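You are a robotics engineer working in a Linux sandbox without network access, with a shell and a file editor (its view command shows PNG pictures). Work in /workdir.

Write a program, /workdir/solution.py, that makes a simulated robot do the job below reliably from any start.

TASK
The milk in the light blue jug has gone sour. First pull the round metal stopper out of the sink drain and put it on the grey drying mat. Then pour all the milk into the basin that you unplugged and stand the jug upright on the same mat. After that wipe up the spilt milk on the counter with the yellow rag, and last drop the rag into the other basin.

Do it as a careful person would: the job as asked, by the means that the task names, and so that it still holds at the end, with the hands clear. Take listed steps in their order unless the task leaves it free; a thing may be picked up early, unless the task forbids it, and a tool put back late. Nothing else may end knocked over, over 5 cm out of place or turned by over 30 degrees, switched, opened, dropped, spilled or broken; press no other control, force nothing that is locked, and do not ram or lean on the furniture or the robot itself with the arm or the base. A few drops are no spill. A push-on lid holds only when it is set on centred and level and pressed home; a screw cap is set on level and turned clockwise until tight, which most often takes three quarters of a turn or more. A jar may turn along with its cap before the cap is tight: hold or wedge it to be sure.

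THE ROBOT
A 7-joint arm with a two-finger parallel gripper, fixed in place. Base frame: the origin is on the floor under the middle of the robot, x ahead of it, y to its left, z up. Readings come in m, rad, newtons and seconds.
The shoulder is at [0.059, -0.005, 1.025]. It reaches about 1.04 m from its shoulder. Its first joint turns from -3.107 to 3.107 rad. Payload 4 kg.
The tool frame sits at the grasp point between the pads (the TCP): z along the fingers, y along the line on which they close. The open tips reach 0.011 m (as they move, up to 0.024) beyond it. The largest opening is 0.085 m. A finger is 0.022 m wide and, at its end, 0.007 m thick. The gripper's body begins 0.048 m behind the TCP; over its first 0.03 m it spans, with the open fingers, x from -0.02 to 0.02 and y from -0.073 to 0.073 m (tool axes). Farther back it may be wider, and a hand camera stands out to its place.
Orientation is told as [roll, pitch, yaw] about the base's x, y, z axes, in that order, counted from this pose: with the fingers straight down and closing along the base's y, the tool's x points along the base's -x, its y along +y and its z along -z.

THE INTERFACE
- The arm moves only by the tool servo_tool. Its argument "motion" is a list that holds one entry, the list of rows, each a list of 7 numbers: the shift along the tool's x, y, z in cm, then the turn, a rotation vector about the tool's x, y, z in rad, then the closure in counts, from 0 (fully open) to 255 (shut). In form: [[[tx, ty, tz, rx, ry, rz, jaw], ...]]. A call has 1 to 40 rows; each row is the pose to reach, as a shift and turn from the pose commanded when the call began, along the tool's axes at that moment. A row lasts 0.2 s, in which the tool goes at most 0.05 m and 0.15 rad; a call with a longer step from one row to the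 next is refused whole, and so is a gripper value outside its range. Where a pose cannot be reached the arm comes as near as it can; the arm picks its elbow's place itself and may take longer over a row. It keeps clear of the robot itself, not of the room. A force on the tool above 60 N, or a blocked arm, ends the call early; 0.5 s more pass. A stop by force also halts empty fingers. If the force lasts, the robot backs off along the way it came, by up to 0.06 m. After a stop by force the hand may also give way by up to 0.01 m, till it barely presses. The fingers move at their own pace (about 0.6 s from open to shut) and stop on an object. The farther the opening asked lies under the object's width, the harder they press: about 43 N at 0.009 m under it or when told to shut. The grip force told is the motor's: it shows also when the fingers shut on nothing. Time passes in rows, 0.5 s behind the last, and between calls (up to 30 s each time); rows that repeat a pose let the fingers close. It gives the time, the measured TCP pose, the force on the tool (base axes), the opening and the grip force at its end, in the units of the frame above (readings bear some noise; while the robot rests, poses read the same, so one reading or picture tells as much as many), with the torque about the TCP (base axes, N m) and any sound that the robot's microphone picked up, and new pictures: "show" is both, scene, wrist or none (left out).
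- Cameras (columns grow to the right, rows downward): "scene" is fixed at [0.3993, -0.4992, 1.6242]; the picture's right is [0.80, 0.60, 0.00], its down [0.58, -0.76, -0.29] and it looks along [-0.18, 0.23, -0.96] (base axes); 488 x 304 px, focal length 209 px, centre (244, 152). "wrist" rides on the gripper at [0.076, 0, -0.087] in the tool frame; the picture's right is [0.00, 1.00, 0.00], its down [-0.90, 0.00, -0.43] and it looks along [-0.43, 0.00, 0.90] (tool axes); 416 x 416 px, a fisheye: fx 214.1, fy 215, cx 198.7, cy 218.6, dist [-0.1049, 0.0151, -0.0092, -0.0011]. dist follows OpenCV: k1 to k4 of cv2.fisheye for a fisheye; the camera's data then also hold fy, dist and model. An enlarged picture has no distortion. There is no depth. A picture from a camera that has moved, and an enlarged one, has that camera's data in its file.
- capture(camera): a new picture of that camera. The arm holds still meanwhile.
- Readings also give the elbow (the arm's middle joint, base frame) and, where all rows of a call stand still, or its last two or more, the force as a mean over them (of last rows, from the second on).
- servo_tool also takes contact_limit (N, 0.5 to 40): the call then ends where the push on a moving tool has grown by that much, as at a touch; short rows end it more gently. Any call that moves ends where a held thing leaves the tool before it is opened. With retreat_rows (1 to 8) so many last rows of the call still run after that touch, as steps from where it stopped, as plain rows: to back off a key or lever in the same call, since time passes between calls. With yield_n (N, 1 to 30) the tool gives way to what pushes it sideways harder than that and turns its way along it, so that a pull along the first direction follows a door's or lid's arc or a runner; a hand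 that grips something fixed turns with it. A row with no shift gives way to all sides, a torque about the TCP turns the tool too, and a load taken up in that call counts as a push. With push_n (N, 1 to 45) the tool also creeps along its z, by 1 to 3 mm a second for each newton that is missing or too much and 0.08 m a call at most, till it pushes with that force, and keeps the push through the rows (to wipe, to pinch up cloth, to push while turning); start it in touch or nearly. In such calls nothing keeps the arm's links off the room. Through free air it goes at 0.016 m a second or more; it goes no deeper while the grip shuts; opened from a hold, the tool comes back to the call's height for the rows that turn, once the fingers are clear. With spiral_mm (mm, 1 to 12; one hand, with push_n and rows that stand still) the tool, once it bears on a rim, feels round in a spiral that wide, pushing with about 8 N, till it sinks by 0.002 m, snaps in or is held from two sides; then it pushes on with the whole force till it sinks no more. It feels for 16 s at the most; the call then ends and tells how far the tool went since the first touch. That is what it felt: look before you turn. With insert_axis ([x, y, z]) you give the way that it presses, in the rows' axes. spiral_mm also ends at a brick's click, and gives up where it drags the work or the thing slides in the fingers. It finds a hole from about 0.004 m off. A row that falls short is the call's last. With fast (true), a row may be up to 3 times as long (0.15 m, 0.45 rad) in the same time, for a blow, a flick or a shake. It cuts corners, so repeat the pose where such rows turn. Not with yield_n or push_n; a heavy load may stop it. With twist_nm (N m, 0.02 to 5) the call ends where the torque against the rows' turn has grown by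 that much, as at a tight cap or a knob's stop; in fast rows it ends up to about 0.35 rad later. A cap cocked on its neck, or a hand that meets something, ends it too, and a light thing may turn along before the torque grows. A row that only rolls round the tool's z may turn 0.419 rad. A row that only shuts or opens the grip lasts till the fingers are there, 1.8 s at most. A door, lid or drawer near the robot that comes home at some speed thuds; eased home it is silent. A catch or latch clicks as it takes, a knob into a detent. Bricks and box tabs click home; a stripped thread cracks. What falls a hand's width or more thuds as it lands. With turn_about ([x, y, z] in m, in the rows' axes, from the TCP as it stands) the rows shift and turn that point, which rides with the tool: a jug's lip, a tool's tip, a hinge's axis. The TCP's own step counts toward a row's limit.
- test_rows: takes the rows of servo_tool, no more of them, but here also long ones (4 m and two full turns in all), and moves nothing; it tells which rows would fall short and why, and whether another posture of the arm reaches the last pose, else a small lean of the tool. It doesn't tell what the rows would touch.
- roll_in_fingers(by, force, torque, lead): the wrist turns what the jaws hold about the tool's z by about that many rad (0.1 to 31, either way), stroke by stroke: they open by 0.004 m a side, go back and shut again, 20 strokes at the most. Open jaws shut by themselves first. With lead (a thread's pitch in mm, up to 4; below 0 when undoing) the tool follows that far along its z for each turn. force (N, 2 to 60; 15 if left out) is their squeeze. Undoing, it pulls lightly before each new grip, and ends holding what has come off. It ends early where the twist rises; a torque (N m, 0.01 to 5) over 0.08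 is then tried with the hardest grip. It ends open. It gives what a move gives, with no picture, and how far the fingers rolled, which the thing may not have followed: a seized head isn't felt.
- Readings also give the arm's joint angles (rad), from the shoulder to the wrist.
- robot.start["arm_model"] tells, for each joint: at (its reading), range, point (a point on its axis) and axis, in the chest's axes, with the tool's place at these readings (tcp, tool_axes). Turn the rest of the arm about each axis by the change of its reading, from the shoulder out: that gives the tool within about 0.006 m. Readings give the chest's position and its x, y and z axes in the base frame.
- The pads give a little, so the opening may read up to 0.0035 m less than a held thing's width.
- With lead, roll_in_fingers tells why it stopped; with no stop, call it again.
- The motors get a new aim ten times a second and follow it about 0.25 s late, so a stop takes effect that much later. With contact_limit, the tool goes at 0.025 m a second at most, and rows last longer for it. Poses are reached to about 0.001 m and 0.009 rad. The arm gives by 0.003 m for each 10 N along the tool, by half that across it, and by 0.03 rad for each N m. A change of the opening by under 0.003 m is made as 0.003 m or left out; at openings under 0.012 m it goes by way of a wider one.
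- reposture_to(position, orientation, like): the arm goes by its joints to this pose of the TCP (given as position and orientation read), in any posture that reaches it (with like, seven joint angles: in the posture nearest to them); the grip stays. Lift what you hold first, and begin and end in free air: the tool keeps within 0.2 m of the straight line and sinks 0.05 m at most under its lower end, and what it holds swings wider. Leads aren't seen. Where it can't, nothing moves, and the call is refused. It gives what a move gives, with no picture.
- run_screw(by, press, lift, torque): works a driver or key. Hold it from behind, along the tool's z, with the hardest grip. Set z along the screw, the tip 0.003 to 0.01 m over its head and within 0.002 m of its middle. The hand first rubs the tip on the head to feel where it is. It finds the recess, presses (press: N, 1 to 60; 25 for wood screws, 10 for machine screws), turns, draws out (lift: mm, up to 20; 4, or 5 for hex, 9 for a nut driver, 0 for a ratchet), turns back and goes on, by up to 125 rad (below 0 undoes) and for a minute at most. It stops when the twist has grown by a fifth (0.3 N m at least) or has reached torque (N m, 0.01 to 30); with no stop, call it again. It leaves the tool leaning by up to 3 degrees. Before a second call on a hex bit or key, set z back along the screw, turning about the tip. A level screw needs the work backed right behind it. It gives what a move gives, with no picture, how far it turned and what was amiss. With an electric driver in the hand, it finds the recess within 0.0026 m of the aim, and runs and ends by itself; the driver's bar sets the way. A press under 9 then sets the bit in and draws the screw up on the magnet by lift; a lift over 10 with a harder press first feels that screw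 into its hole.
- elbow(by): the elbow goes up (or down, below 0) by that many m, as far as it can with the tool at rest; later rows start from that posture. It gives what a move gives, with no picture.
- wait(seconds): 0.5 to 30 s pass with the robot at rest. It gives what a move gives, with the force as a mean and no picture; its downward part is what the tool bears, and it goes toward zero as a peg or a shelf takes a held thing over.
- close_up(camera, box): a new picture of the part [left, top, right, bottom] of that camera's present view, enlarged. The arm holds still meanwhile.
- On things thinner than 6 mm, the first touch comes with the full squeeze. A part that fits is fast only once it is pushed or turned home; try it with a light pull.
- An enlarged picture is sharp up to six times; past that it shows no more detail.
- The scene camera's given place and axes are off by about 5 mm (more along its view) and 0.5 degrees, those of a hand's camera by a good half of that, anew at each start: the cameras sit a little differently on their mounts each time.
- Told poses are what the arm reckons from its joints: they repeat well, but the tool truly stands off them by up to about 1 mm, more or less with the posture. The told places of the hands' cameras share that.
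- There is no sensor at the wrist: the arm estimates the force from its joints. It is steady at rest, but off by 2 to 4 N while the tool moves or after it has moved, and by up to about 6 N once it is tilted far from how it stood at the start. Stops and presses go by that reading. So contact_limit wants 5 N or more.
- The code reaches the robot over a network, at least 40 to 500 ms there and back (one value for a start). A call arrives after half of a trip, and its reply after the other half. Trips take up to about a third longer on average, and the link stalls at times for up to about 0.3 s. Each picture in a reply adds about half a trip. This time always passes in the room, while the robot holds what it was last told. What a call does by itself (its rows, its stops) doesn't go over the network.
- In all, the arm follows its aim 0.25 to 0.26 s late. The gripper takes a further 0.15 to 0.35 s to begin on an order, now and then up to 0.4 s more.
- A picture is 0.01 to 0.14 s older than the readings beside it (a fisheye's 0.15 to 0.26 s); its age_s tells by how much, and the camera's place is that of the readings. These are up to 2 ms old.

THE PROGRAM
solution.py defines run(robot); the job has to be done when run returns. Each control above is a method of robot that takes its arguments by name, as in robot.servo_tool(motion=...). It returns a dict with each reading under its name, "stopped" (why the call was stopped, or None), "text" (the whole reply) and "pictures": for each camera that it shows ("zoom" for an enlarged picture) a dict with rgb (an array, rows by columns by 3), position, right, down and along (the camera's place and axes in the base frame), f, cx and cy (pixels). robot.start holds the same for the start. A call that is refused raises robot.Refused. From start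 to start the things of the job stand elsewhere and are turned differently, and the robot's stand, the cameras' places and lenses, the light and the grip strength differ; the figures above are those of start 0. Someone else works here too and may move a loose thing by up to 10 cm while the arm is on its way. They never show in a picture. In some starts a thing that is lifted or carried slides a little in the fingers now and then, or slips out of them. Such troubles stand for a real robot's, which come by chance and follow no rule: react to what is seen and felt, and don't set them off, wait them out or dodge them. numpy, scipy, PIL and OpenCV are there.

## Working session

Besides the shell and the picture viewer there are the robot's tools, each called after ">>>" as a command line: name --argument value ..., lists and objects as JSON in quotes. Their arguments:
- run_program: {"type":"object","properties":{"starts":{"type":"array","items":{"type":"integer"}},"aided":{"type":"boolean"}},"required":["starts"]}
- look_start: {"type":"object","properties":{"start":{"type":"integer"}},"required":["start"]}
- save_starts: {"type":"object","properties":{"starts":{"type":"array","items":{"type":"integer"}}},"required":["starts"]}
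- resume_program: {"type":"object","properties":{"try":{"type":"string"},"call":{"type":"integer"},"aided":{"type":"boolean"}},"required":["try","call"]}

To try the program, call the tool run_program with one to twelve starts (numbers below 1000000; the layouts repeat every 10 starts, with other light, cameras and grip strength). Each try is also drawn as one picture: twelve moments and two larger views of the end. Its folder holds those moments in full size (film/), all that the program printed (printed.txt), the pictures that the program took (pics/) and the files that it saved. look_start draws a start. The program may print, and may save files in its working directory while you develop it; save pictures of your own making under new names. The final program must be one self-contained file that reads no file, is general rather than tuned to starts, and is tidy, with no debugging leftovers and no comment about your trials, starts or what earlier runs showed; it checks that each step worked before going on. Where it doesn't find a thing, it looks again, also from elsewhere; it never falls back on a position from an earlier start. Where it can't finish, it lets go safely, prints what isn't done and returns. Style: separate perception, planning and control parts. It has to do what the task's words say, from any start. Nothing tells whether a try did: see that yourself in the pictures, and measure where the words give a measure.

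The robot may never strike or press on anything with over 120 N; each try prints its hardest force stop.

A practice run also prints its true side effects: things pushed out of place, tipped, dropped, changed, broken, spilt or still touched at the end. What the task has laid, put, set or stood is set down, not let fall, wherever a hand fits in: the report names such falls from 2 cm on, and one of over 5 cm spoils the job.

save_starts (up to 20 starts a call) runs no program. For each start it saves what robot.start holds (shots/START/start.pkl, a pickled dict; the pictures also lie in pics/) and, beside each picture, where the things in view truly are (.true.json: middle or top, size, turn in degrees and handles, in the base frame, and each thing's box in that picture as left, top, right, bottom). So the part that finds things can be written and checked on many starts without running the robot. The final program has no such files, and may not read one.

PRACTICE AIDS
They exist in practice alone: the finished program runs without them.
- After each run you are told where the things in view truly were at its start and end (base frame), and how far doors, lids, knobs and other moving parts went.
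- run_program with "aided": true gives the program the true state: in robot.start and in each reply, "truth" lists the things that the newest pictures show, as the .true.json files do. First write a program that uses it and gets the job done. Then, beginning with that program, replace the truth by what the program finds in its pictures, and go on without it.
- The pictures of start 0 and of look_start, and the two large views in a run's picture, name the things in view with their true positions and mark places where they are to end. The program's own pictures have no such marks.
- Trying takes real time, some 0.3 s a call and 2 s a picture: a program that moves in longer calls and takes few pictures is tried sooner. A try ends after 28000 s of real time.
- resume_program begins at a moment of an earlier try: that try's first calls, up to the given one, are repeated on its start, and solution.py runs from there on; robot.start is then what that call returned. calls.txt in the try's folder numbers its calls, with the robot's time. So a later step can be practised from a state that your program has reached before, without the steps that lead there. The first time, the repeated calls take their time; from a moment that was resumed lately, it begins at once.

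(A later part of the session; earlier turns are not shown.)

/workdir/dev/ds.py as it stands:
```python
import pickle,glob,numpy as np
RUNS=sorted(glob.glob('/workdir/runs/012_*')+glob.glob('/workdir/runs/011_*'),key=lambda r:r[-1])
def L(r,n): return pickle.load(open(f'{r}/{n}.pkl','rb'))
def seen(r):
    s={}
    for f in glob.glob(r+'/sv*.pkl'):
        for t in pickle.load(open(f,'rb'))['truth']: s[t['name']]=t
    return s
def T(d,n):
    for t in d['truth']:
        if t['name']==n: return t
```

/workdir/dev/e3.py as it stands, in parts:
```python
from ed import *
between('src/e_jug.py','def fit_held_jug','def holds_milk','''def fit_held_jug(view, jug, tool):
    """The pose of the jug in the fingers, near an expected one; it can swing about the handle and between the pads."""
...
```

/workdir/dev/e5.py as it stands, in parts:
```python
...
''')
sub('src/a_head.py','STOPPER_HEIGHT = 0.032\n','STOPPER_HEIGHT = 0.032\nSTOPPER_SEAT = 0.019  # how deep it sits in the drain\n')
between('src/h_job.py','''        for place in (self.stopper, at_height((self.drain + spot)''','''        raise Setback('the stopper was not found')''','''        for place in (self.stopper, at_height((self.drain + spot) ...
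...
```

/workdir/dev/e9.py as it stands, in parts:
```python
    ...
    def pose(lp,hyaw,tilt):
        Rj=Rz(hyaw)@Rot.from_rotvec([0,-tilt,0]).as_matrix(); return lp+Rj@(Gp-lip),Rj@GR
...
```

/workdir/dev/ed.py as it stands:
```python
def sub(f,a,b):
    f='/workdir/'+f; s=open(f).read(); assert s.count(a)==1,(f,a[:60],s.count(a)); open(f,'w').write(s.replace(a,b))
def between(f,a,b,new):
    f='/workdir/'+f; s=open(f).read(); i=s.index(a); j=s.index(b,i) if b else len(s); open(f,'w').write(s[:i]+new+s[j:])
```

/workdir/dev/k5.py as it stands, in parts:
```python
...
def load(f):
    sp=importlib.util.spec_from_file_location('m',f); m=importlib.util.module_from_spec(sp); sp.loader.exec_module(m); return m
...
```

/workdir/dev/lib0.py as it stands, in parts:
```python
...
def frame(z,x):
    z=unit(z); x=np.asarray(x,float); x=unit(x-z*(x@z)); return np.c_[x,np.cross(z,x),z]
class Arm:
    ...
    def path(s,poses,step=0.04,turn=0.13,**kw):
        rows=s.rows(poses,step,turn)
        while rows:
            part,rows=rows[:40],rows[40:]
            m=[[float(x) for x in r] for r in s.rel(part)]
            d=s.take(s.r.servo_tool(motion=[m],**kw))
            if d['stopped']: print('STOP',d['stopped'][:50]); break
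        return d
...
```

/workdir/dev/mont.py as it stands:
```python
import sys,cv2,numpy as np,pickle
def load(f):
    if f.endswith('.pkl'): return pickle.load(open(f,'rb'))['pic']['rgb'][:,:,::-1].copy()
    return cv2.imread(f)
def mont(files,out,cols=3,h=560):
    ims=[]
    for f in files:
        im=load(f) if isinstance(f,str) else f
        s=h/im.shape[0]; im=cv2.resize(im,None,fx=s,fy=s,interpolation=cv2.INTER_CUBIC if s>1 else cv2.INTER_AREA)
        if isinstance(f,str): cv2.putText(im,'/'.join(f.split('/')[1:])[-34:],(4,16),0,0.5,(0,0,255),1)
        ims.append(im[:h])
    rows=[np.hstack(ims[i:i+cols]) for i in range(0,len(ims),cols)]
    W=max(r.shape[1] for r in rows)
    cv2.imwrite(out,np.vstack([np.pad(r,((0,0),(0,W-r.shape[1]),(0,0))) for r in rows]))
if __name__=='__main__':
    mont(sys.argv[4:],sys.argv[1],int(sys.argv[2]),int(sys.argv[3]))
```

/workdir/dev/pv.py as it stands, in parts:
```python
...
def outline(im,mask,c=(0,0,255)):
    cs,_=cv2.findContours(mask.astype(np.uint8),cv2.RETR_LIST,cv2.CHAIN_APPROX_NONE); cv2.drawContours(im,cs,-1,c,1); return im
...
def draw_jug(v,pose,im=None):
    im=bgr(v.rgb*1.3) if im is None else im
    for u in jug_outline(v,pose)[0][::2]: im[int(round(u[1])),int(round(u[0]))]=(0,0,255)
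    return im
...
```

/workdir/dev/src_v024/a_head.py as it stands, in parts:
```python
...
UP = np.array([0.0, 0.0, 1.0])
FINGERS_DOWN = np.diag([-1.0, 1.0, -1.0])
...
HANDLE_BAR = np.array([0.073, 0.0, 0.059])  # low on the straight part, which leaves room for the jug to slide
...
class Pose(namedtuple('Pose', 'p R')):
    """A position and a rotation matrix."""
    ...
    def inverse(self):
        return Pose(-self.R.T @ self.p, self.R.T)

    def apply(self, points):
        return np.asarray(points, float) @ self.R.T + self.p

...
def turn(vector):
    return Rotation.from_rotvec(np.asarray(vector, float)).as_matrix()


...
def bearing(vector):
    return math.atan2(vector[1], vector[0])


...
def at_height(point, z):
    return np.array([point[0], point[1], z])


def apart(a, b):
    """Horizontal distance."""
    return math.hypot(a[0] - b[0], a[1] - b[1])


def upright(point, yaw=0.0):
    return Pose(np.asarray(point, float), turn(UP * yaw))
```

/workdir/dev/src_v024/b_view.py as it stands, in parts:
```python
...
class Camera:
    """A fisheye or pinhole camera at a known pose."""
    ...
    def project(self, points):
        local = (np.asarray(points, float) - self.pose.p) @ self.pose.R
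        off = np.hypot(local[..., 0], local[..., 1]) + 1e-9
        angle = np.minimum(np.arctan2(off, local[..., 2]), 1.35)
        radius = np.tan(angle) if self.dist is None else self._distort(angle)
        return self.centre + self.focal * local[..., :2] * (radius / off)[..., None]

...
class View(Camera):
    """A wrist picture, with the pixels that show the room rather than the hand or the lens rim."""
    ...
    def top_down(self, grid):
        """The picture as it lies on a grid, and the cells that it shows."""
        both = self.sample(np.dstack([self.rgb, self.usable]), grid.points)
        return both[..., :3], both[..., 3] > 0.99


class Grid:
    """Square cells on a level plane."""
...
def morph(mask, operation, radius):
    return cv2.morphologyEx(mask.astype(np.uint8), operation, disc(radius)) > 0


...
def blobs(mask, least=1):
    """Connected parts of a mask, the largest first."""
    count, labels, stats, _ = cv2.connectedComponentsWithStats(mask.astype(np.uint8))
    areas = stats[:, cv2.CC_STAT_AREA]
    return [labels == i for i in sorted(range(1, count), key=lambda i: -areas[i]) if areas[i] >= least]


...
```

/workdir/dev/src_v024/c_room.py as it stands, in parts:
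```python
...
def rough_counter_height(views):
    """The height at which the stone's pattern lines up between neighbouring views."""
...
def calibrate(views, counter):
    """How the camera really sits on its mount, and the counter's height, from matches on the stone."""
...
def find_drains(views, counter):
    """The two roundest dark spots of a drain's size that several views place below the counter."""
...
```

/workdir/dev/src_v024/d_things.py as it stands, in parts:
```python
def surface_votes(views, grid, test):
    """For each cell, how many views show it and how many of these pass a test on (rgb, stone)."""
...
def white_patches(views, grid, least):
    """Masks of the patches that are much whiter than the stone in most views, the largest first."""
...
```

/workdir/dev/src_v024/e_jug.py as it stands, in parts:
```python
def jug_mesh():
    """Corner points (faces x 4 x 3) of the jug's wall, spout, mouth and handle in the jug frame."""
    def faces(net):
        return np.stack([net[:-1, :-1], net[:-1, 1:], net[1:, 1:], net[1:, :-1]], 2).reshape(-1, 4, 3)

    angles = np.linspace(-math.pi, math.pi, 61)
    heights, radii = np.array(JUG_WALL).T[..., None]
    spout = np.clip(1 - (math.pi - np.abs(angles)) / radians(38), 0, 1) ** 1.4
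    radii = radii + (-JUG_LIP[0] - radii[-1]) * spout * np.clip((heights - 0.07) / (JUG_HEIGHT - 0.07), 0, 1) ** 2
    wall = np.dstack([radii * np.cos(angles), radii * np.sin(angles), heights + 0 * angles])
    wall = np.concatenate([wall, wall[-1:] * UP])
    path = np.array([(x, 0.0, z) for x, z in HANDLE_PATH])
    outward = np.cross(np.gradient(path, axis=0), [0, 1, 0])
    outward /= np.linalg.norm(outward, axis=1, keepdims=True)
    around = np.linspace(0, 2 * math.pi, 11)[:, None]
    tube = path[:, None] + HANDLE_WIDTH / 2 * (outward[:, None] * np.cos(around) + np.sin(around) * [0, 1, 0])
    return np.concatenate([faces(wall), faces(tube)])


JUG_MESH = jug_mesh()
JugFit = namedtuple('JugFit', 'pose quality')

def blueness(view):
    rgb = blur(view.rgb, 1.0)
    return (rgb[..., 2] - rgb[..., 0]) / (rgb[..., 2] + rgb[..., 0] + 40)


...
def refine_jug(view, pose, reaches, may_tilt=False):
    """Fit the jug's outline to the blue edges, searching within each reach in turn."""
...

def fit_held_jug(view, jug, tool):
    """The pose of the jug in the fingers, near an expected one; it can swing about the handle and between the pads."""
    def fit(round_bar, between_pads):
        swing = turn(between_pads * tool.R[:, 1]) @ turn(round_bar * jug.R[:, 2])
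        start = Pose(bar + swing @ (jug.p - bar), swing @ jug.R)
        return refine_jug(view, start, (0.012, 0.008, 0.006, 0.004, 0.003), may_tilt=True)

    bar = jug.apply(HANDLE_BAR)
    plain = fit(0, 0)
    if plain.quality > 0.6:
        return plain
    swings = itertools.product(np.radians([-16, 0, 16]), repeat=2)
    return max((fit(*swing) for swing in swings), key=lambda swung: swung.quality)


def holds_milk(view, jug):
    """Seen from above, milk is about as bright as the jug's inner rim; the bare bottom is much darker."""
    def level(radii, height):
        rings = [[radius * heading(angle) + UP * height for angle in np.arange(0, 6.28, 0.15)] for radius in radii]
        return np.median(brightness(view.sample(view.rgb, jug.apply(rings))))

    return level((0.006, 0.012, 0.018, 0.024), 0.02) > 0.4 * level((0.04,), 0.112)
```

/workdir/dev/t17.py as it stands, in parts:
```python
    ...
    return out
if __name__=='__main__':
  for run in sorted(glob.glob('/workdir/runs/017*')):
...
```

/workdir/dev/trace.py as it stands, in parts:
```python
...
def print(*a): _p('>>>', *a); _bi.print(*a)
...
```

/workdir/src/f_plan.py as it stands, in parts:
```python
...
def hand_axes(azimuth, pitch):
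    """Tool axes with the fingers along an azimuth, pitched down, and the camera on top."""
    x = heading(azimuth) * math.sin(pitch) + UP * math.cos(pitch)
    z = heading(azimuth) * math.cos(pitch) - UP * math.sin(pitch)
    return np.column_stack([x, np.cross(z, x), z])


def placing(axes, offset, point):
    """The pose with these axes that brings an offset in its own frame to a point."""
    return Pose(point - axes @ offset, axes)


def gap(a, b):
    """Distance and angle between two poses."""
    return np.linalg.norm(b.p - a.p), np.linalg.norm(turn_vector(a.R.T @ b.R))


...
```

```bash
cd /workdir; ls runs/025_start90212 runs/025_start90212/pics | head -120; cat runs/025_start90212/printed.txt; sed -n 70,125p runs/025_start90212/calls.txt | cut -c1-150; nproc
```

```text
runs/025_start90212:
calls.txt
film
film.png
pics
printed.txt
solution.py

runs/025_start90212/pics:
000_scene.json
000_scene.png
000_wrist.json
000_wrist.png
005_wrist.json
005_wrist.png
009_wrist.json
009_wrist.png
012_wrist.json
012_wrist.png
016_wrist.json
016_wrist.png
020_wrist.json
020_wrist.png
023_wrist.json
023_wrist.png
027_wrist.json
027_wrist.png
035_wrist.json
035_wrist.png
040_wrist.json
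040_wrist.png
046_wrist.json
046_wrist.png
050_wrist.json
050_wrist.png
065_wrist.json
065_wrist.png
070_wrist.json
070_wrist.png
074_wrist.json
074_wrist.png
087_wrist.json
087_wrist.png
090_wrist.json
090_wrist.png
094_wrist.json
094_wrist.png
102_wrist.json
102_wrist.png
106_wrist.json
106_wrist.png
114_wrist.json
114_wrist.png
118_wrist.json
118_wrist.png
128_wrist.json
128_wrist.png
133_wrist.json
133_wrist.png
137_wrist.json
137_wrist.png
147_wrist.json
147_wrist.png
150_wrist.json
150_wrist.png
161_wrist.json
161_wrist.png
164_wrist.json
164_wrist.png
167_wrist.json
167_wrist.png
175_wrist.json
175_wrist.png
178_wrist.json
178_wrist.png
186_wrist.json
186_wrist.png
189_wrist.json
189_wrist.png
198_wrist.json
198_wrist.png
203_wrist.json
203_wrist.png
207_wrist.json
207_wrist.png
210_wrist.json
210_wrist.png
213_wrist.json
213_wrist.png
216_wrist.json
216_wrist.png
219_wrist.json
219_wrist.png
222_wrist.json
222_wrist.png
226_wrist.json
226_wrist.png
229_wrist.json
229_wrist.png
232_wrist.json
232_wrist.png
238_wrist.json
238_wrist.png
241_wrist.json
241_wrist.png
245_wrist.json
245_wrist.png
248_wrist.json
248_wrist.png
252_wrist.json
252_wrist.png
262_wrist.json
262_wrist.png
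269_wrist.json
269_wrist.png
276_wrist.json
276_wrist.png
283_wrist.json
283_wrist.png
286_wrist.json
Setback: there is still milk in the jug
All steps are done.
70 142.9 s servo_tool
71 144.1 s wait
72 144.3 s capture
73 146.4 s servo_tool
74 147.6 s wait
75 147.9 s capture
76 149.0 s servo_tool
77 152.1 s servo_tool
78 153.1 s servo_tool
79 154.4 s servo_tool
80 155.8 s servo_tool
81 157.0 s wait
82 157.2 s capture
83 165.0 s servo_tool
84 166.2 s wait
85 166.5 s capture
86 176.6 s servo_tool
87 182.7 s servo_tool
88 187.4 s wait
89 193.0 s servo_tool
90 194.2 s wait
91 194.5 s capture
92 200.9 s servo_tool
93 202.2 s wait
94 202.5 s capture
95 204.4 s servo_tool
96 205.9 s servo_tool
97 207.4 s servo_tool
98 209.5 s servo_tool
99 210.8 s servo_tool
100 213.0 s servo_tool
101 216.0 s servo_tool
102 217.3 s wait
103 217.6 s capture
104 219.0 s servo_tool
105 220.6 s servo_tool
106 222.5 s servo_tool
107 223.8 s wait
108 224.0 s capture
109 229.1 s servo_tool
110 230.3 s wait
111 230.6 s capture
112 231.7 s servo_tool
113 234.4 s servo_tool
114 235.8 s servo_tool
115 240.2 s servo_tool
116 241.7 s servo_tool
117 243.2 s servo_tool
118 245.4 s servo_tool
119 246.6 s wait
120 246.8 s capture
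121 250.4 s servo_tool
122 251.6 s wait
123 251.8 s capture
124 252.9 s servo_tool
125 255.7 s servo_tool
2
```

```bash
cd /workdir; P=runs/025_start90212/pics; python dev/mont.py v/a.png 4 400 $P/074_wrist.png $P/087_wrist.png $P/090_wrist.png $P/094_wrist.png $P/102_wrist.png $P/106_wrist.png $P/114_wrist.png $P/118_wrist.png $P/207_wrist.png $P/210_wrist.png $P/213_wrist.png $P/216_wrist.png
```

```text
(no output)
```

View /workdir/v/a.png

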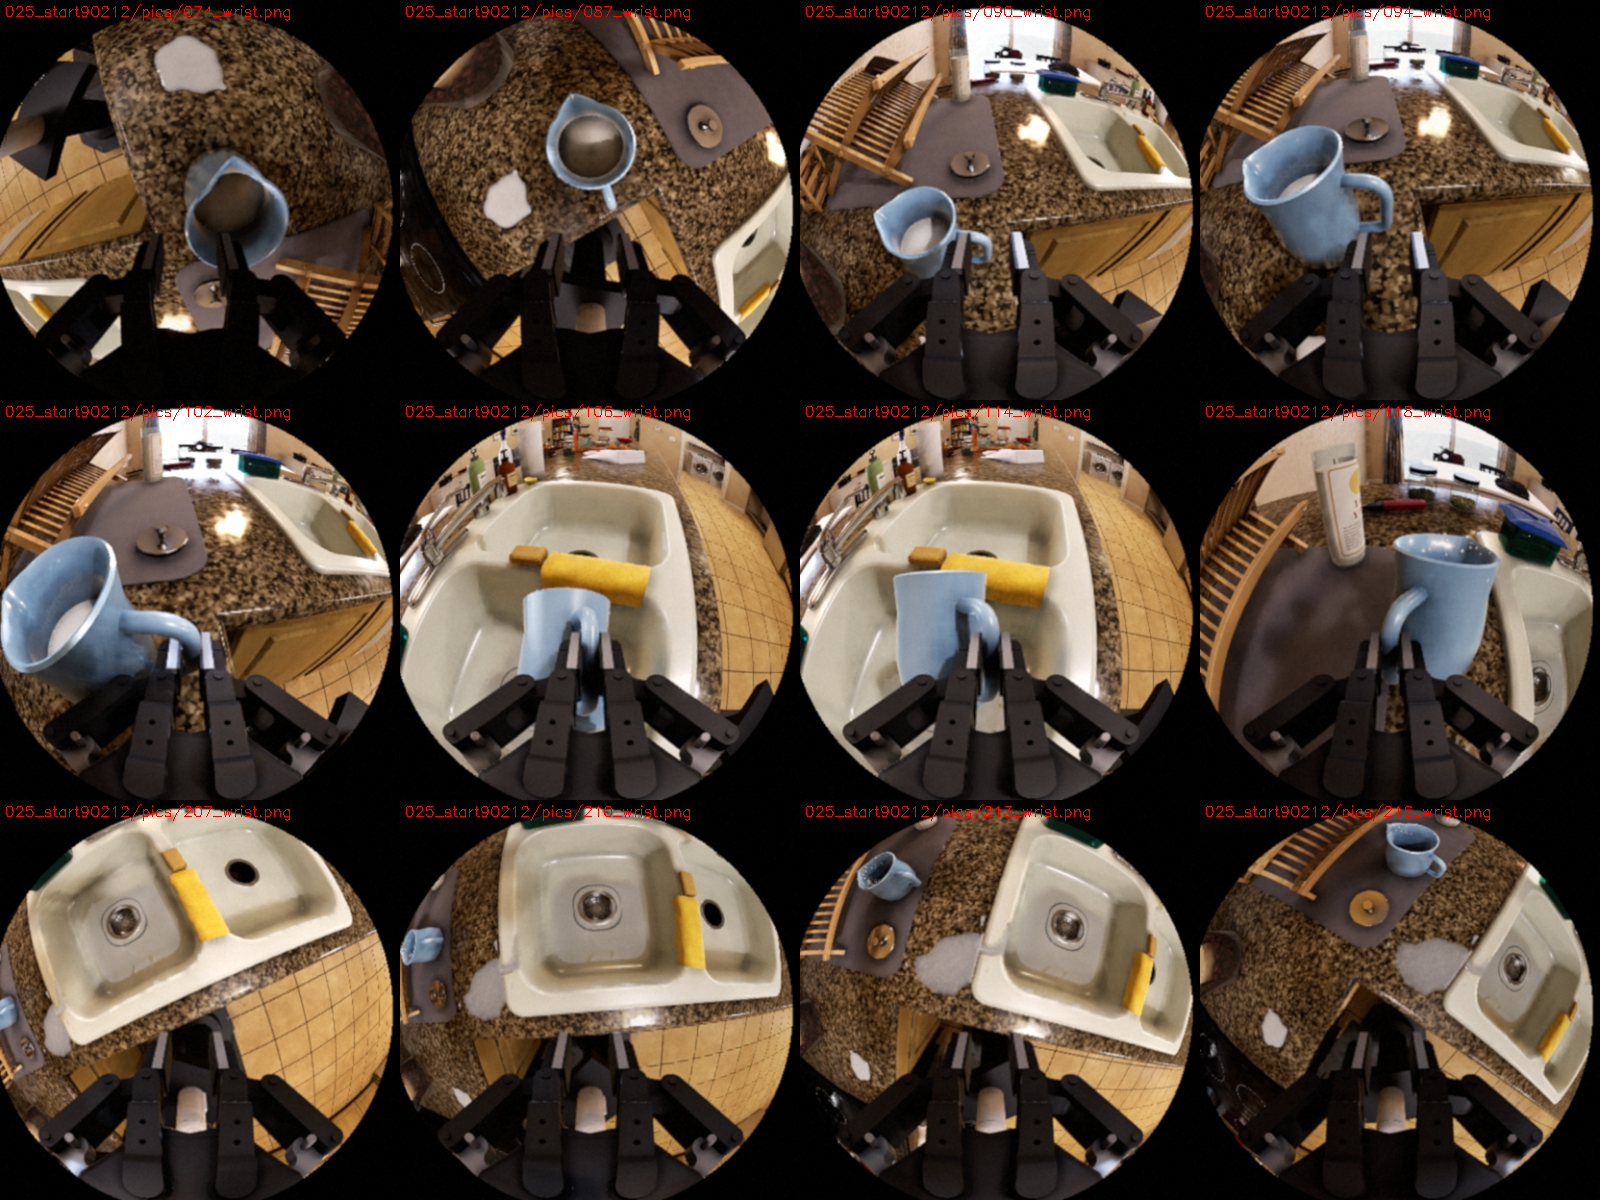

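```bash
cd /workdir; cat dev/t15.py dev/pv.py; cat runs/025_start90212/pics/102_wrist.json; for r in 019 020 021 022 023; do echo $r $(ls -d runs/${r}_* | wc -l) $(ls runs/${r}_*/*.pkl 2>/dev/null | wc -l); done; ls runs/023_start50 | head -70 | tr '\n' ' '; cat dev/t32.py | head -40
```

```text
from pv import *
import sys
ims=[]
for a in sys.argv[2:]:
    run,i=a.split(':'); v=W(run,int(i)); im=bgr(v.raw); cv2.putText(im,a[4:],(4,16),0,0.5,(0,255,255),1); ims.append(im)
mont(ims,'/workdir/v/a.png',int(sys.argv[1]),416)
import sys,importlib,types,glob,time,pickle
sys.path.insert(0,'/workdir/dev')
from ds import *
from mont import mont
src=''.join(open(f).read() for f in sorted(glob.glob('/workdir/src/[a-z]_*.py')))
exec(compile(src,'sol','exec'),globals())
np.set_printoptions(precision=3,suppress=True,linewidth=200)
def V(r,n,w=0.085,white=(1,1,1)):
    d=L(r,n); return View(d['pic'],Pose(d['p'],d['R']),w,white)
def SV(r): return [V(r,f'sv{a}') for a in (-60,-20,20,60,90)]
def bgr(x): return np.clip(x,0,255).astype(np.uint8)[:,:,::-1].copy()
def outline(im,mask,c=(0,0,255)):
    cs,_=cv2.findContours(mask.astype(np.uint8),cv2.RETR_LIST,cv2.CHAIN_APPROX_NONE); cv2.drawContours(im,cs,-1,c,1); return im
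def jt(d):
    J=T(d,'milk jug')
    if J is None: return None
    y=radians(J['yaw']); p=np.array(J['centre'])-0.011*heading(y); p[2]=J['foot_top_z'][0]; return upright(p,y)
def white_of(r):
    s=seen(r); st=np.array(s['sink stopper']['centre']); v=V(r,'st0'); a=np.linspace(0,6.28,60)
    c=np.median(v.sample(v.raw,(st+0.08*np.c_[np.cos(a),np.sin(a),0*a])[None])[0],0); return c/c[1]
def draw_jug(v,pose,im=None):
    im=bgr(v.rgb*1.3) if im is None else im
    for u in jug_outline(v,pose)[0][::2]: im[int(round(u[1])),int(round(u[0]))]=(0,0,255)
    return im
def W(r,i):
    d=L('/workdir/runs/'+r,'v%03d'%i); v=View(d['pic'],Pose(d['p'],d['R']),d['w'],d['white']); v.pose=v.pose@Pose(*d['mount']); v.d=d; return v
{"position": [0.4558, 0.1152, 1.1009], "right": [-0.7964, -0.6048, 0.0008], "down": [-0.4978, 0.6547, -0.5687], "along": [0.3435, -0.4534, -0.8225], "f": 214.1, "cx": 198.7, "cy": 218.6, "fy": 215.0, "dist": [-0.1049, 0.0151, -0.0092, -0.0011], "model": "fisheye", "age_s": 0.203}019 10 446
020 6 361
021 5 293
022 3 147
023 10 446
calls.txt film film.png log.txt pics printed.txt solution.py v001.pkl v002.pkl v003.pkl v004.pkl v005.pkl v006.pkl v007.pkl v008.pkl v009.pkl v010.pkl v011.pkl v012.pkl v013.pkl v014.pkl v015.pkl v016.pkl v017.pkl v018.pkl v019.pkl v020.pkl v021.pkl v022.pkl v023.pkl v024.pkl v025.pkl v026.pkl v027.pkl v028.pkl v029.pkl v030.pkl v031.pkl v032.pkl v033.pkl v034.pkl v035.pkl v036.pkl v037.pkl v038.pkl v039.pkl v040.pkl v041.pkl v042.pkl v043.pkl v044.pkl v045.pkl v046.pkl from pv import *
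import os
R=[]
for run in sorted(glob.glob('/workdir/runs/01[789]_*')+glob.glob('/workdir/runs/02[012]_*')):
    r=os.path.basename(run)
    if r=='020_start43': continue
    for f in sorted(glob.glob(run+'/v*.pkl')):
        d=pickle.load(open(f,'rb'))
        if d['stage'][-1]!='locate_jug' or d['p'][2]>1.2: continue
        v=W(r,int(f[-7:-4])); t=jt(v.d)
        if t is None or apart(t.p,v.pose.p)>0.15: continue
        c=jug_candidates([v],t.p,0.16,t.p[2],count=1)[0]; fit=fit_standing_jug(v,c)
        R.append((fit.quality,apart(fit.pose.p,t.p)*1000,abs(np.degrees(wrap(fit.pose.yaw-t.yaw)))))
        if R[-1][2]>3: print(r,f[-7:-4],R[-1])
R=np.array(R); print(len(R),np.percentile(R,[0,50,100],axis=0))
```

```bash
cd /workdir; cat > dev/rp.py <<'EOF'
from pv import *
import json,os
from PIL import Image
def _pic(f):
    d=json.load(open(f[:-4]+'.json')); d['rgb']=np.array(Image.open(f).convert('RGB')); return d
_c=Camera(_pic('/workdir/start0/pics/000_wrist.png'))
CAM=Pose(np.array([0.3183,-0.2004,1.2086]),FINGERS_DOWN).inverse()@_c.pose
class Try:
    def __init__(s,run):
        s.run=run; s.files=sorted(glob.glob('/workdir/runs/%s/pics/*_wrist.png'%run))[1:]
        s.nums=[int(os.path.basename(f)[:3]) for f in s.files]
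        s.mount=upright(np.zeros(3)); s.white=np.ones(3)
        s.start=pickle.load(open(sorted(glob.glob('/workdir/shots/*/start.pkl'))[0],'rb'))
        c='/workdir/v/cal_%s.pkl'%run
        if not os.path.exists(c):
            vs=[s.view(i,0.085) for i in range(9)]
            m,z=calibrate(vs,rough_counter_height(vs[:7]))
            for v in vs: v.pose=v.pose@m
            dr=sorted(find_drains(vs[:7],z),key=lambda d:-d.shine)
            pickle.dump((tuple(m),z,dr[0].white,dr[0].point,dr[1].point),open(c,'wb'))
        m,s.counter,s.white,s.drain,s.other=pickle.load(open(c,'rb')); s.mount=Pose(*m)
        s.shoulder=np.array([0.059,-0.005,1.025])
    def tool(s,i): return Camera(_pic(s.files[i])).pose@CAM.inverse()
    def view(s,i,w=0.025):
        v=View(_pic(s.files[i]),s.tool(i),w,s.white); v.pose=v.pose@s.mount; v.tool=s.tool(i); return v
    def num(s,n,w=0.025): return s.view(s.nums.index(n),w)
    def grid(s,cell): return Grid(at_height(s.shoulder,s.counter),0.95,cell)
    def first(s): return [s.view(i,0.085) for i in range(7)]
    def surveys(s):
        t=[s.tool(i) for i in range(len(s.files))]
        ok=[abs(p.p[2]-1.22)<0.012 and 0.42<apart(p.p,s.shoulder)<0.47 for p in t]
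        out=[];cur=[]
        for i in range(9,len(t)):
            if ok[i]: cur.append(i)
            else:
                if len(cur)>=7: out.append(cur)
                cur=[]
        return out
    def second(s): return [s.view(i) for i in s.surveys()[-1]]
RUNS=[os.path.basename(r) for r in sorted(glob.glob('/workdir/runs/02[345]_*'))]
if __name__=='__main__':
    for r in RUNS[int(sys.argv[1])::2]:
        t=Try(r); print(r,round(t.counter,4),t.drain,[len(x) for x in t.surveys()],flush=True)
EOF
cd dev; (python rp.py 0 > /tmp/a0 2>&1 & python rp.py 1 > /tmp/a1 2>&1; wait); cat /tmp/a0 /tmp/a1
```

```text
023_start50 0.9148 [ 0.383 -0.493  0.745] [10]
023_start52 0.9144 [ 0.453 -0.495  0.74 ] [10]
023_start54 0.9167 [ 0.454 -0.422  0.741] [10]
023_start56 0.9148 [ 0.381 -0.424  0.74 ] [10]
023_start58 0.9142 [0.621 0.119 0.74 ] [10]
024_start60 0.9138 [ 0.383 -0.494  0.745] [10]
024_start62 0.9135 [ 0.45  -0.495  0.739] [10]
024_start64 0.9163 [ 0.453 -0.423  0.742] [10]
024_start66 0.9167 [ 0.382 -0.423  0.742] [10]
024_start68 0.9141 [0.619 0.124 0.738] [10]
025_start155533 0.9141 [0.716 0.021 0.742] [10]
025_start333905 0.9141 [0.616 0.219 0.748] [10]
025_start48271 0.9146 [0.618 0.118 0.741] [10]
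025_start687128 0.9144 [0.618 0.121 0.739] [10]
025_start90212 0.915 [ 0.453 -0.493  0.74 ] [10]
023_start51 0.9146 [0.619 0.122 0.74 ] [10]
023_start53 0.9144 [0.716 0.021 0.742] [10]
023_start55 0.9149 [0.613 0.222 0.748] [10]
023_start57 0.9136 [ 0.617 -0.081  0.749] [10]
023_start59 0.9136 [ 0.572 -0.128  0.739] [10]
024_start61 0.9142 [0.62  0.118 0.739] [10]
024_start63 0.914 [0.715 0.023 0.742] [10]
024_start65 0.9146 [0.615 0.221 0.749] [10]
024_start67 0.9143 [ 0.617 -0.08   0.749] [10]
024_start69 0.9134 [ 0.57  -0.129  0.738] [10]
025_start271834 0.9153 [ 0.449 -0.423  0.741] [10]
025_start420646 0.915 [ 0.381 -0.422  0.741] [10]
025_start518977 0.9138 [ 0.615 -0.081  0.748] [10]
025_start7310 0.9155 [ 0.38  -0.492  0.748] [10]
025_start940359 0.914 [ 0.571 -0.129  0.739] [10]
```

```bash
cd /workdir/dev; cat > u1.py <<'EOF'
from rp import *
def mosaic(views,grid):
    st=[]
    for v in views:
        rgb,seen=v.top_down(grid); sight=grid.points-v.pose.p
        seen&=np.hypot(sight[...,0],sight[...,1])<-1.4*sight[...,2]
        st.append(np.where(seen[...,None],rgb,np.nan))
    import warnings; warnings.simplefilter('ignore')
    return np.nan_to_num(np.nanmedian(st,0))
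def show(im): return im[::-1,::-1][:340,30:].copy()
if __name__=='__main__':
    ims=[]
    for r in sys.argv[1:]:
        t=Try(r); g=t.grid(0.003); a,b=t.first(),t.second()
        shown,stony=surface_votes(a,g,lambda rgb,stone:stone)
        stone=(stony>=1)&(stony>0.5*shown)
        ims+=[show(outline(bgr(mosaic(a,g)*1.2),stone)),show(bgr(mosaic(b,g)*1.2))]
    mont(ims,'/workdir/v/a.png',2,440)
EOF
python u1.py 025_start90212 024_start61 024_start66
```

```text
(no output)
```

View /workdir/v/a.png

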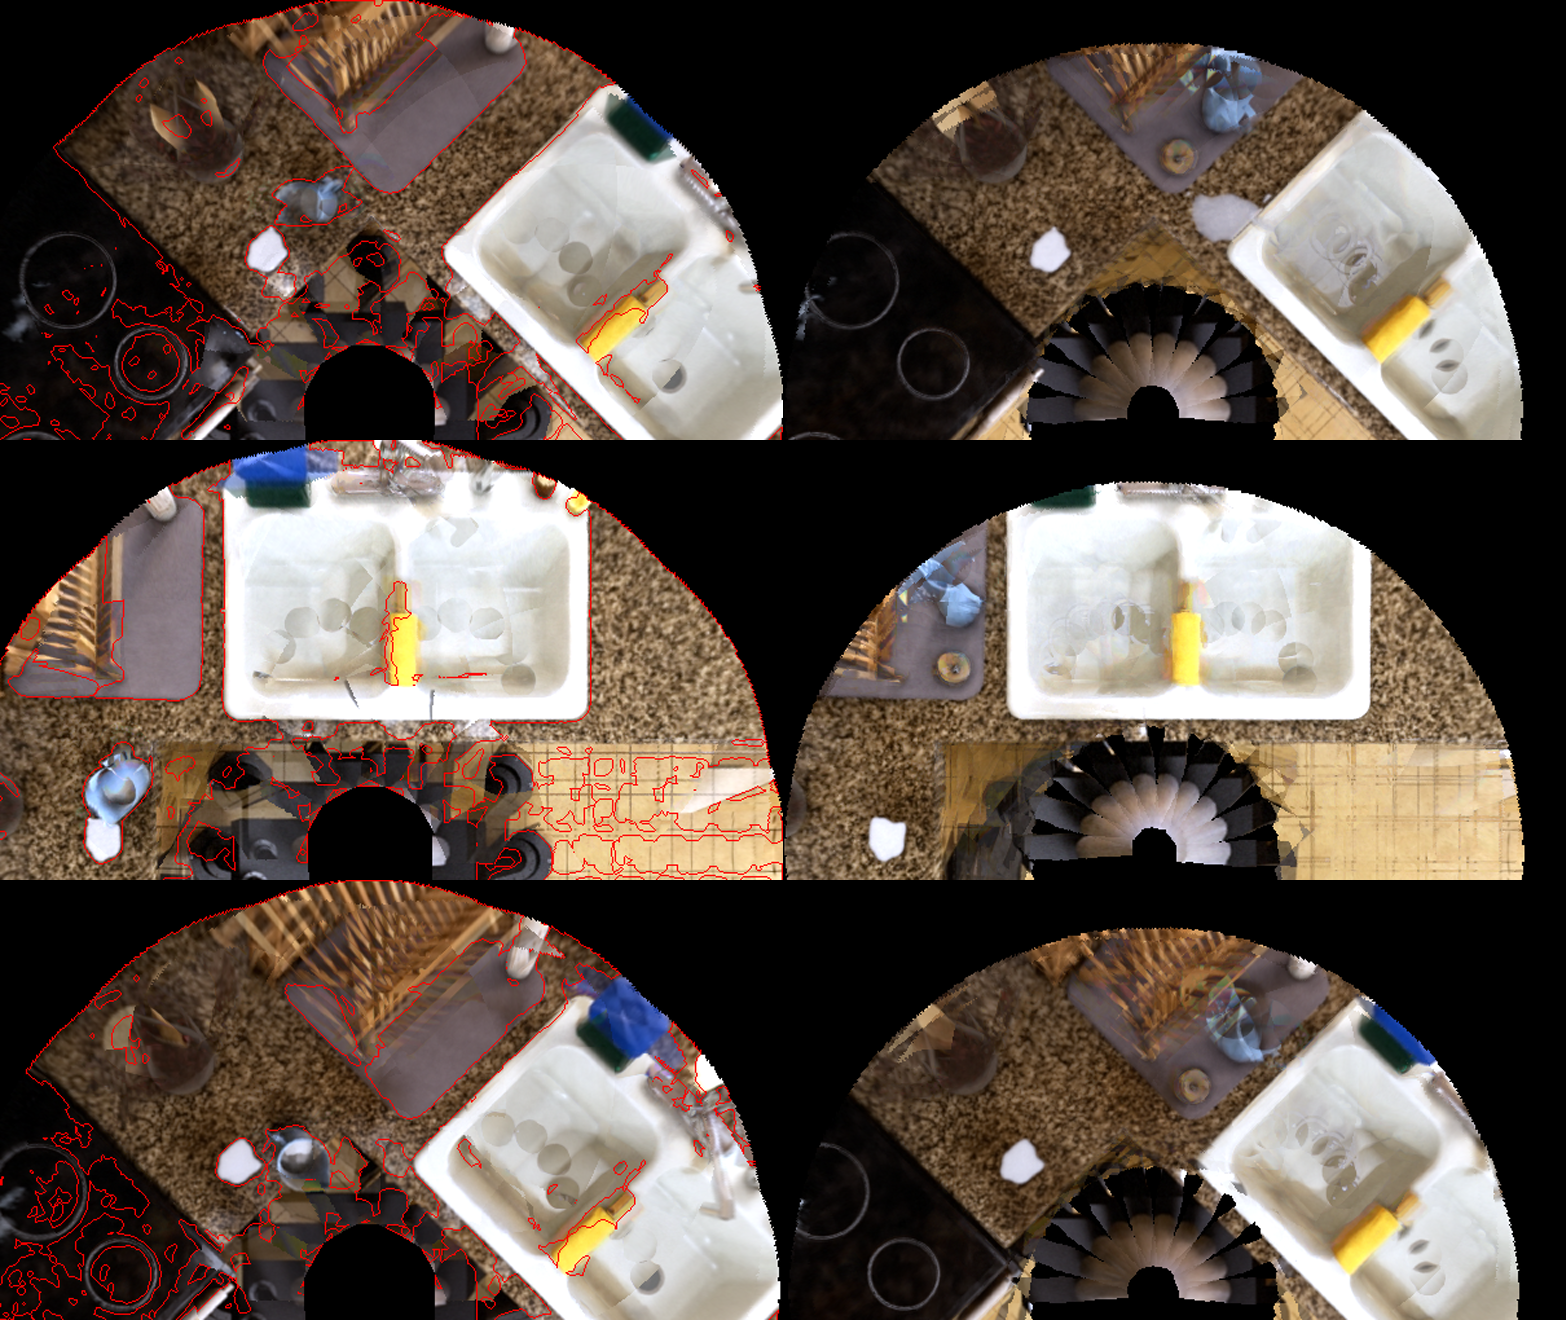

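```bash
cd /workdir/dev; cat > u2.py <<'EOF'
from rp import *
for r in RUNS[int(sys.argv[1])::2]:
    t=Try(r); g=t.grid(0.004); a,b=t.first(),t.second()
    shown,stony=surface_votes(a,g,lambda rgb,stone:stone)
    stone=stony>0.5*shown
    P=white_patches(b,g,1e-4); white=sum(P)>0
    m=white&stone
    out=[]
    for rad in (0.004,0.008,0.012):
        mm=morph(m,cv2.MORPH_OPEN,rad/g.cell)
        out.append([(round(x.sum()*g.cell**2*1e4,1),*g.points[x].mean(0)[:2].round(2).tolist()) for x in blobs(mm)][:2])
    print(r,out,flush=True)
EOF
(python u2.py 0 > /tmp/a0 2>&1 & python u2.py 1 > /tmp/a1 2>&1; wait); cat /tmp/a0 /tmp/a1 | sed 's/np.float64//g'
```

```text
023_start50 [[((4.2), -0.0, 0.36), ((4.2), 0.04, 0.32)], [], []]
023_start52 [[((4.3), 0.08, 0.34), ((1.3), 0.05, 0.37)], [], []]
023_start54 [[((2.2), 0.1, 0.38)], [], []]
023_start56 [[((10.1), 0.38, -0.23), ((6.6), 0.03, 0.38)], [((5.4), 0.39, -0.22)], []]
023_start58 [[], [], []]
024_start60 [[((4.2), 0.04, 0.32), ((2.2), -0.01, 0.37)], [], []]
024_start62 [[((7.4), 0.07, 0.35), ((0.8), 0.1, 0.32)], [], []]
024_start64 [[((2.7), 0.1, 0.38)], [], []]
024_start66 [[((6.7), 0.06, 0.36), ((5.8), 0.4, -0.22)], [((3.5), 0.4, -0.22)], []]
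024_start68 [[], [], []]
025_start155533 [[], [], []]
025_start333905 [[], [], []]
025_start48271 [[], [], []]
025_start687128 [[], [], []]
025_start90212 [[((121.6), 0.51, -0.16), ((5.0), 0.08, 0.34)], [((121.0), 0.51, -0.16)], [((120.8), 0.51, -0.16)]]
023_start51 [[], [], []]
023_start53 [[], [], []]
023_start55 [[((0.8), 0.87, -0.16)], [], []]
023_start57 [[], [], []]
023_start59 [[((3.8), 0.83, 0.33), ((2.6), 0.45, 0.01)], [], []]
024_start61 [[], [], []]
024_start63 [[], [], []]
024_start65 [[], [], []]
024_start67 [[], [], []]
024_start69 [[((3.7), 0.82, 0.32), ((2.9), 0.44, 0.01)], [], []]
025_start271834 [[((5.1), 0.08, 0.4)], [], []]
025_start420646 [[((8.0), 0.38, -0.23), ((4.2), 0.04, 0.38)], [((5.3), 0.38, -0.22)], []]
025_start518977 [[], [], []]
025_start7310 [[((9.8), 0.01, 0.34), ((0.8), 0.4, -0.58)], [], []]
025_start940359 [[((4.0), 0.83, 0.33), ((2.1), 0.45, 0.01)], [], []]
```

```bash
cd /workdir; python - <<'EOF'
import sys; sys.path.insert(0,'dev')
from ed import *
between('src/e_jug.py','def fit_held_jug','def holds_milk','''def fit_held_jug(view, jug, tool):
    """The pose of the jug in the fingers, given an expected one; it can slide down and swing two ways."""
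    def swung(round_bar, between_pads, slide):
        swing = turn(radians(between_pads) * tool.R[:, 1]) @ turn(radians(round_bar) * jug.R[:, 2])
        return placing(swing @ jug.R, HANDLE_BAR + slide * UP, jug.apply(HANDLE_BAR))

    def overlap(pose):
        body = cv2.convexHull(view.project(pose.apply(JUG_BODY[::3, 0])).astype(np.int32))
        return evidence[cv2.fillConvexPoly(np.zeros(view.shape, np.uint8), body, 1) > 0].sum()

    def fit(pose):
        return refine_jug(view, pose, (0.012, 0.008, 0.006, 0.004, 0.003), may_tilt=True)

    plain = fit(jug)
    if plain.quality > 0.6:
        return plain
    evidence = np.clip(blueness(view) - 0.03, -0.05, 0.05) * view.usable
    swings = itertools.product(range(-160, 41, 8), range(-48, 49, 8), (0, 0.008, 0.016))
    likeliest = sorted((swung(*swing) for swing in swings), key=overlap)[-6:]
    return max([plain] + [fit(pose) for pose in likeliest], key=lambda found: found.quality)


''')
sub('src/e_jug.py','"""Corner points (faces x 4 x 3) of the jug\'s wall, spout, mouth and handle in the jug frame."""','"""Corner points (faces x 4 x 3) of the jug\'s body and of its handle, in the jug frame."""')
sub('src/e_jug.py','    return np.concatenate([faces(wall), faces(tube)])','    return faces(wall), faces(tube)')
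sub('src/e_jug.py','JUG_MESH = jug_mesh()\n','JUG_BODY, JUG_HANDLE = jug_mesh()\nJUG_MESH = np.concatenate([JUG_BODY, JUG_HANDLE])\n')
sub('src/f_plan.py','''def placing(axes, offset, point):
    """The pose with these axes that brings an offset in its own frame to a point."""
    return Pose(point - axes @ offset, axes)


''','')
sub('src/a_head.py','''    return Pose(np.asarray(point, float), turn(UP * yaw))

''','''    return Pose(np.asarray(point, float), turn(UP * yaw))


def placing(axes, offset, point):
    """The pose with these axes that brings an offset in its own frame to a point."""
    return Pose(point - axes @ offset, axes)

''')
EOF
cd dev; cat > u3.py <<'EOF'
from rp import *
OLD=placing(hand_axes(radians(95), radians(30)), 0.007 * UP, HANDLE_BAR)
t=Try('025_start90212'); ims=[]
for n in (102,106,114,118,175,178,186,189):
    v=t.num(n,0.011); t0=time.time(); f=fit_held_jug(v,v.tool@OLD.inverse(),v.tool); seen=f.pose.inverse()@v.tool
    print(n,'q %.2f'%f.quality,'gap',np.round(gap(OLD,seen),3),'az %.0f pitch %.0f'%(np.degrees(bearing(seen.R[:,2])),np.degrees(math.asin(-seen.R[2,2]))),'p',seen.p,'tilt %.0f'%np.degrees(f.pose.tilt),'%.1fs'%(time.time()-t0))
    ims.append(draw_jug(v,f.pose))
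mont(ims,'/workdir/v/a.png',4,400)
EOF
python u3.py
```

```text
102 q 0.91 gap [0.008 0.049] az 93 pitch 32 p [ 0.074 -0.013  0.065] tilt 2 0.1s
106 q 1.00 gap [0.014 1.703] az 166 pitch -42 p [0.076 0.005 0.056] tilt 72 0.9s
114 q 0.97 gap [0.011 1.17 ] az 141 pitch -21 p [ 0.083 -0.009  0.059] tilt 51 0.9s
118 q 0.74 gap [0.018 2.125] az -145 pitch 7 p [0.086 0.006 0.064] tilt 23 1.1s
175 q 0.85 gap [0.008 0.035] az 94 pitch 32 p [ 0.074 -0.012  0.068] tilt 1 0.1s
178 q 0.84 gap [0.009 0.028] az 94 pitch 31 p [ 0.075 -0.012  0.069] tilt 1 0.1s
186 q 0.82 gap [0.007 0.022] az 94 pitch 31 p [ 0.075 -0.01   0.068] tilt 1 0.1s
189 q 0.87 gap [0.009 0.008] az 95 pitch 30 p [ 0.074 -0.009  0.071] tilt 2 0.1s
```

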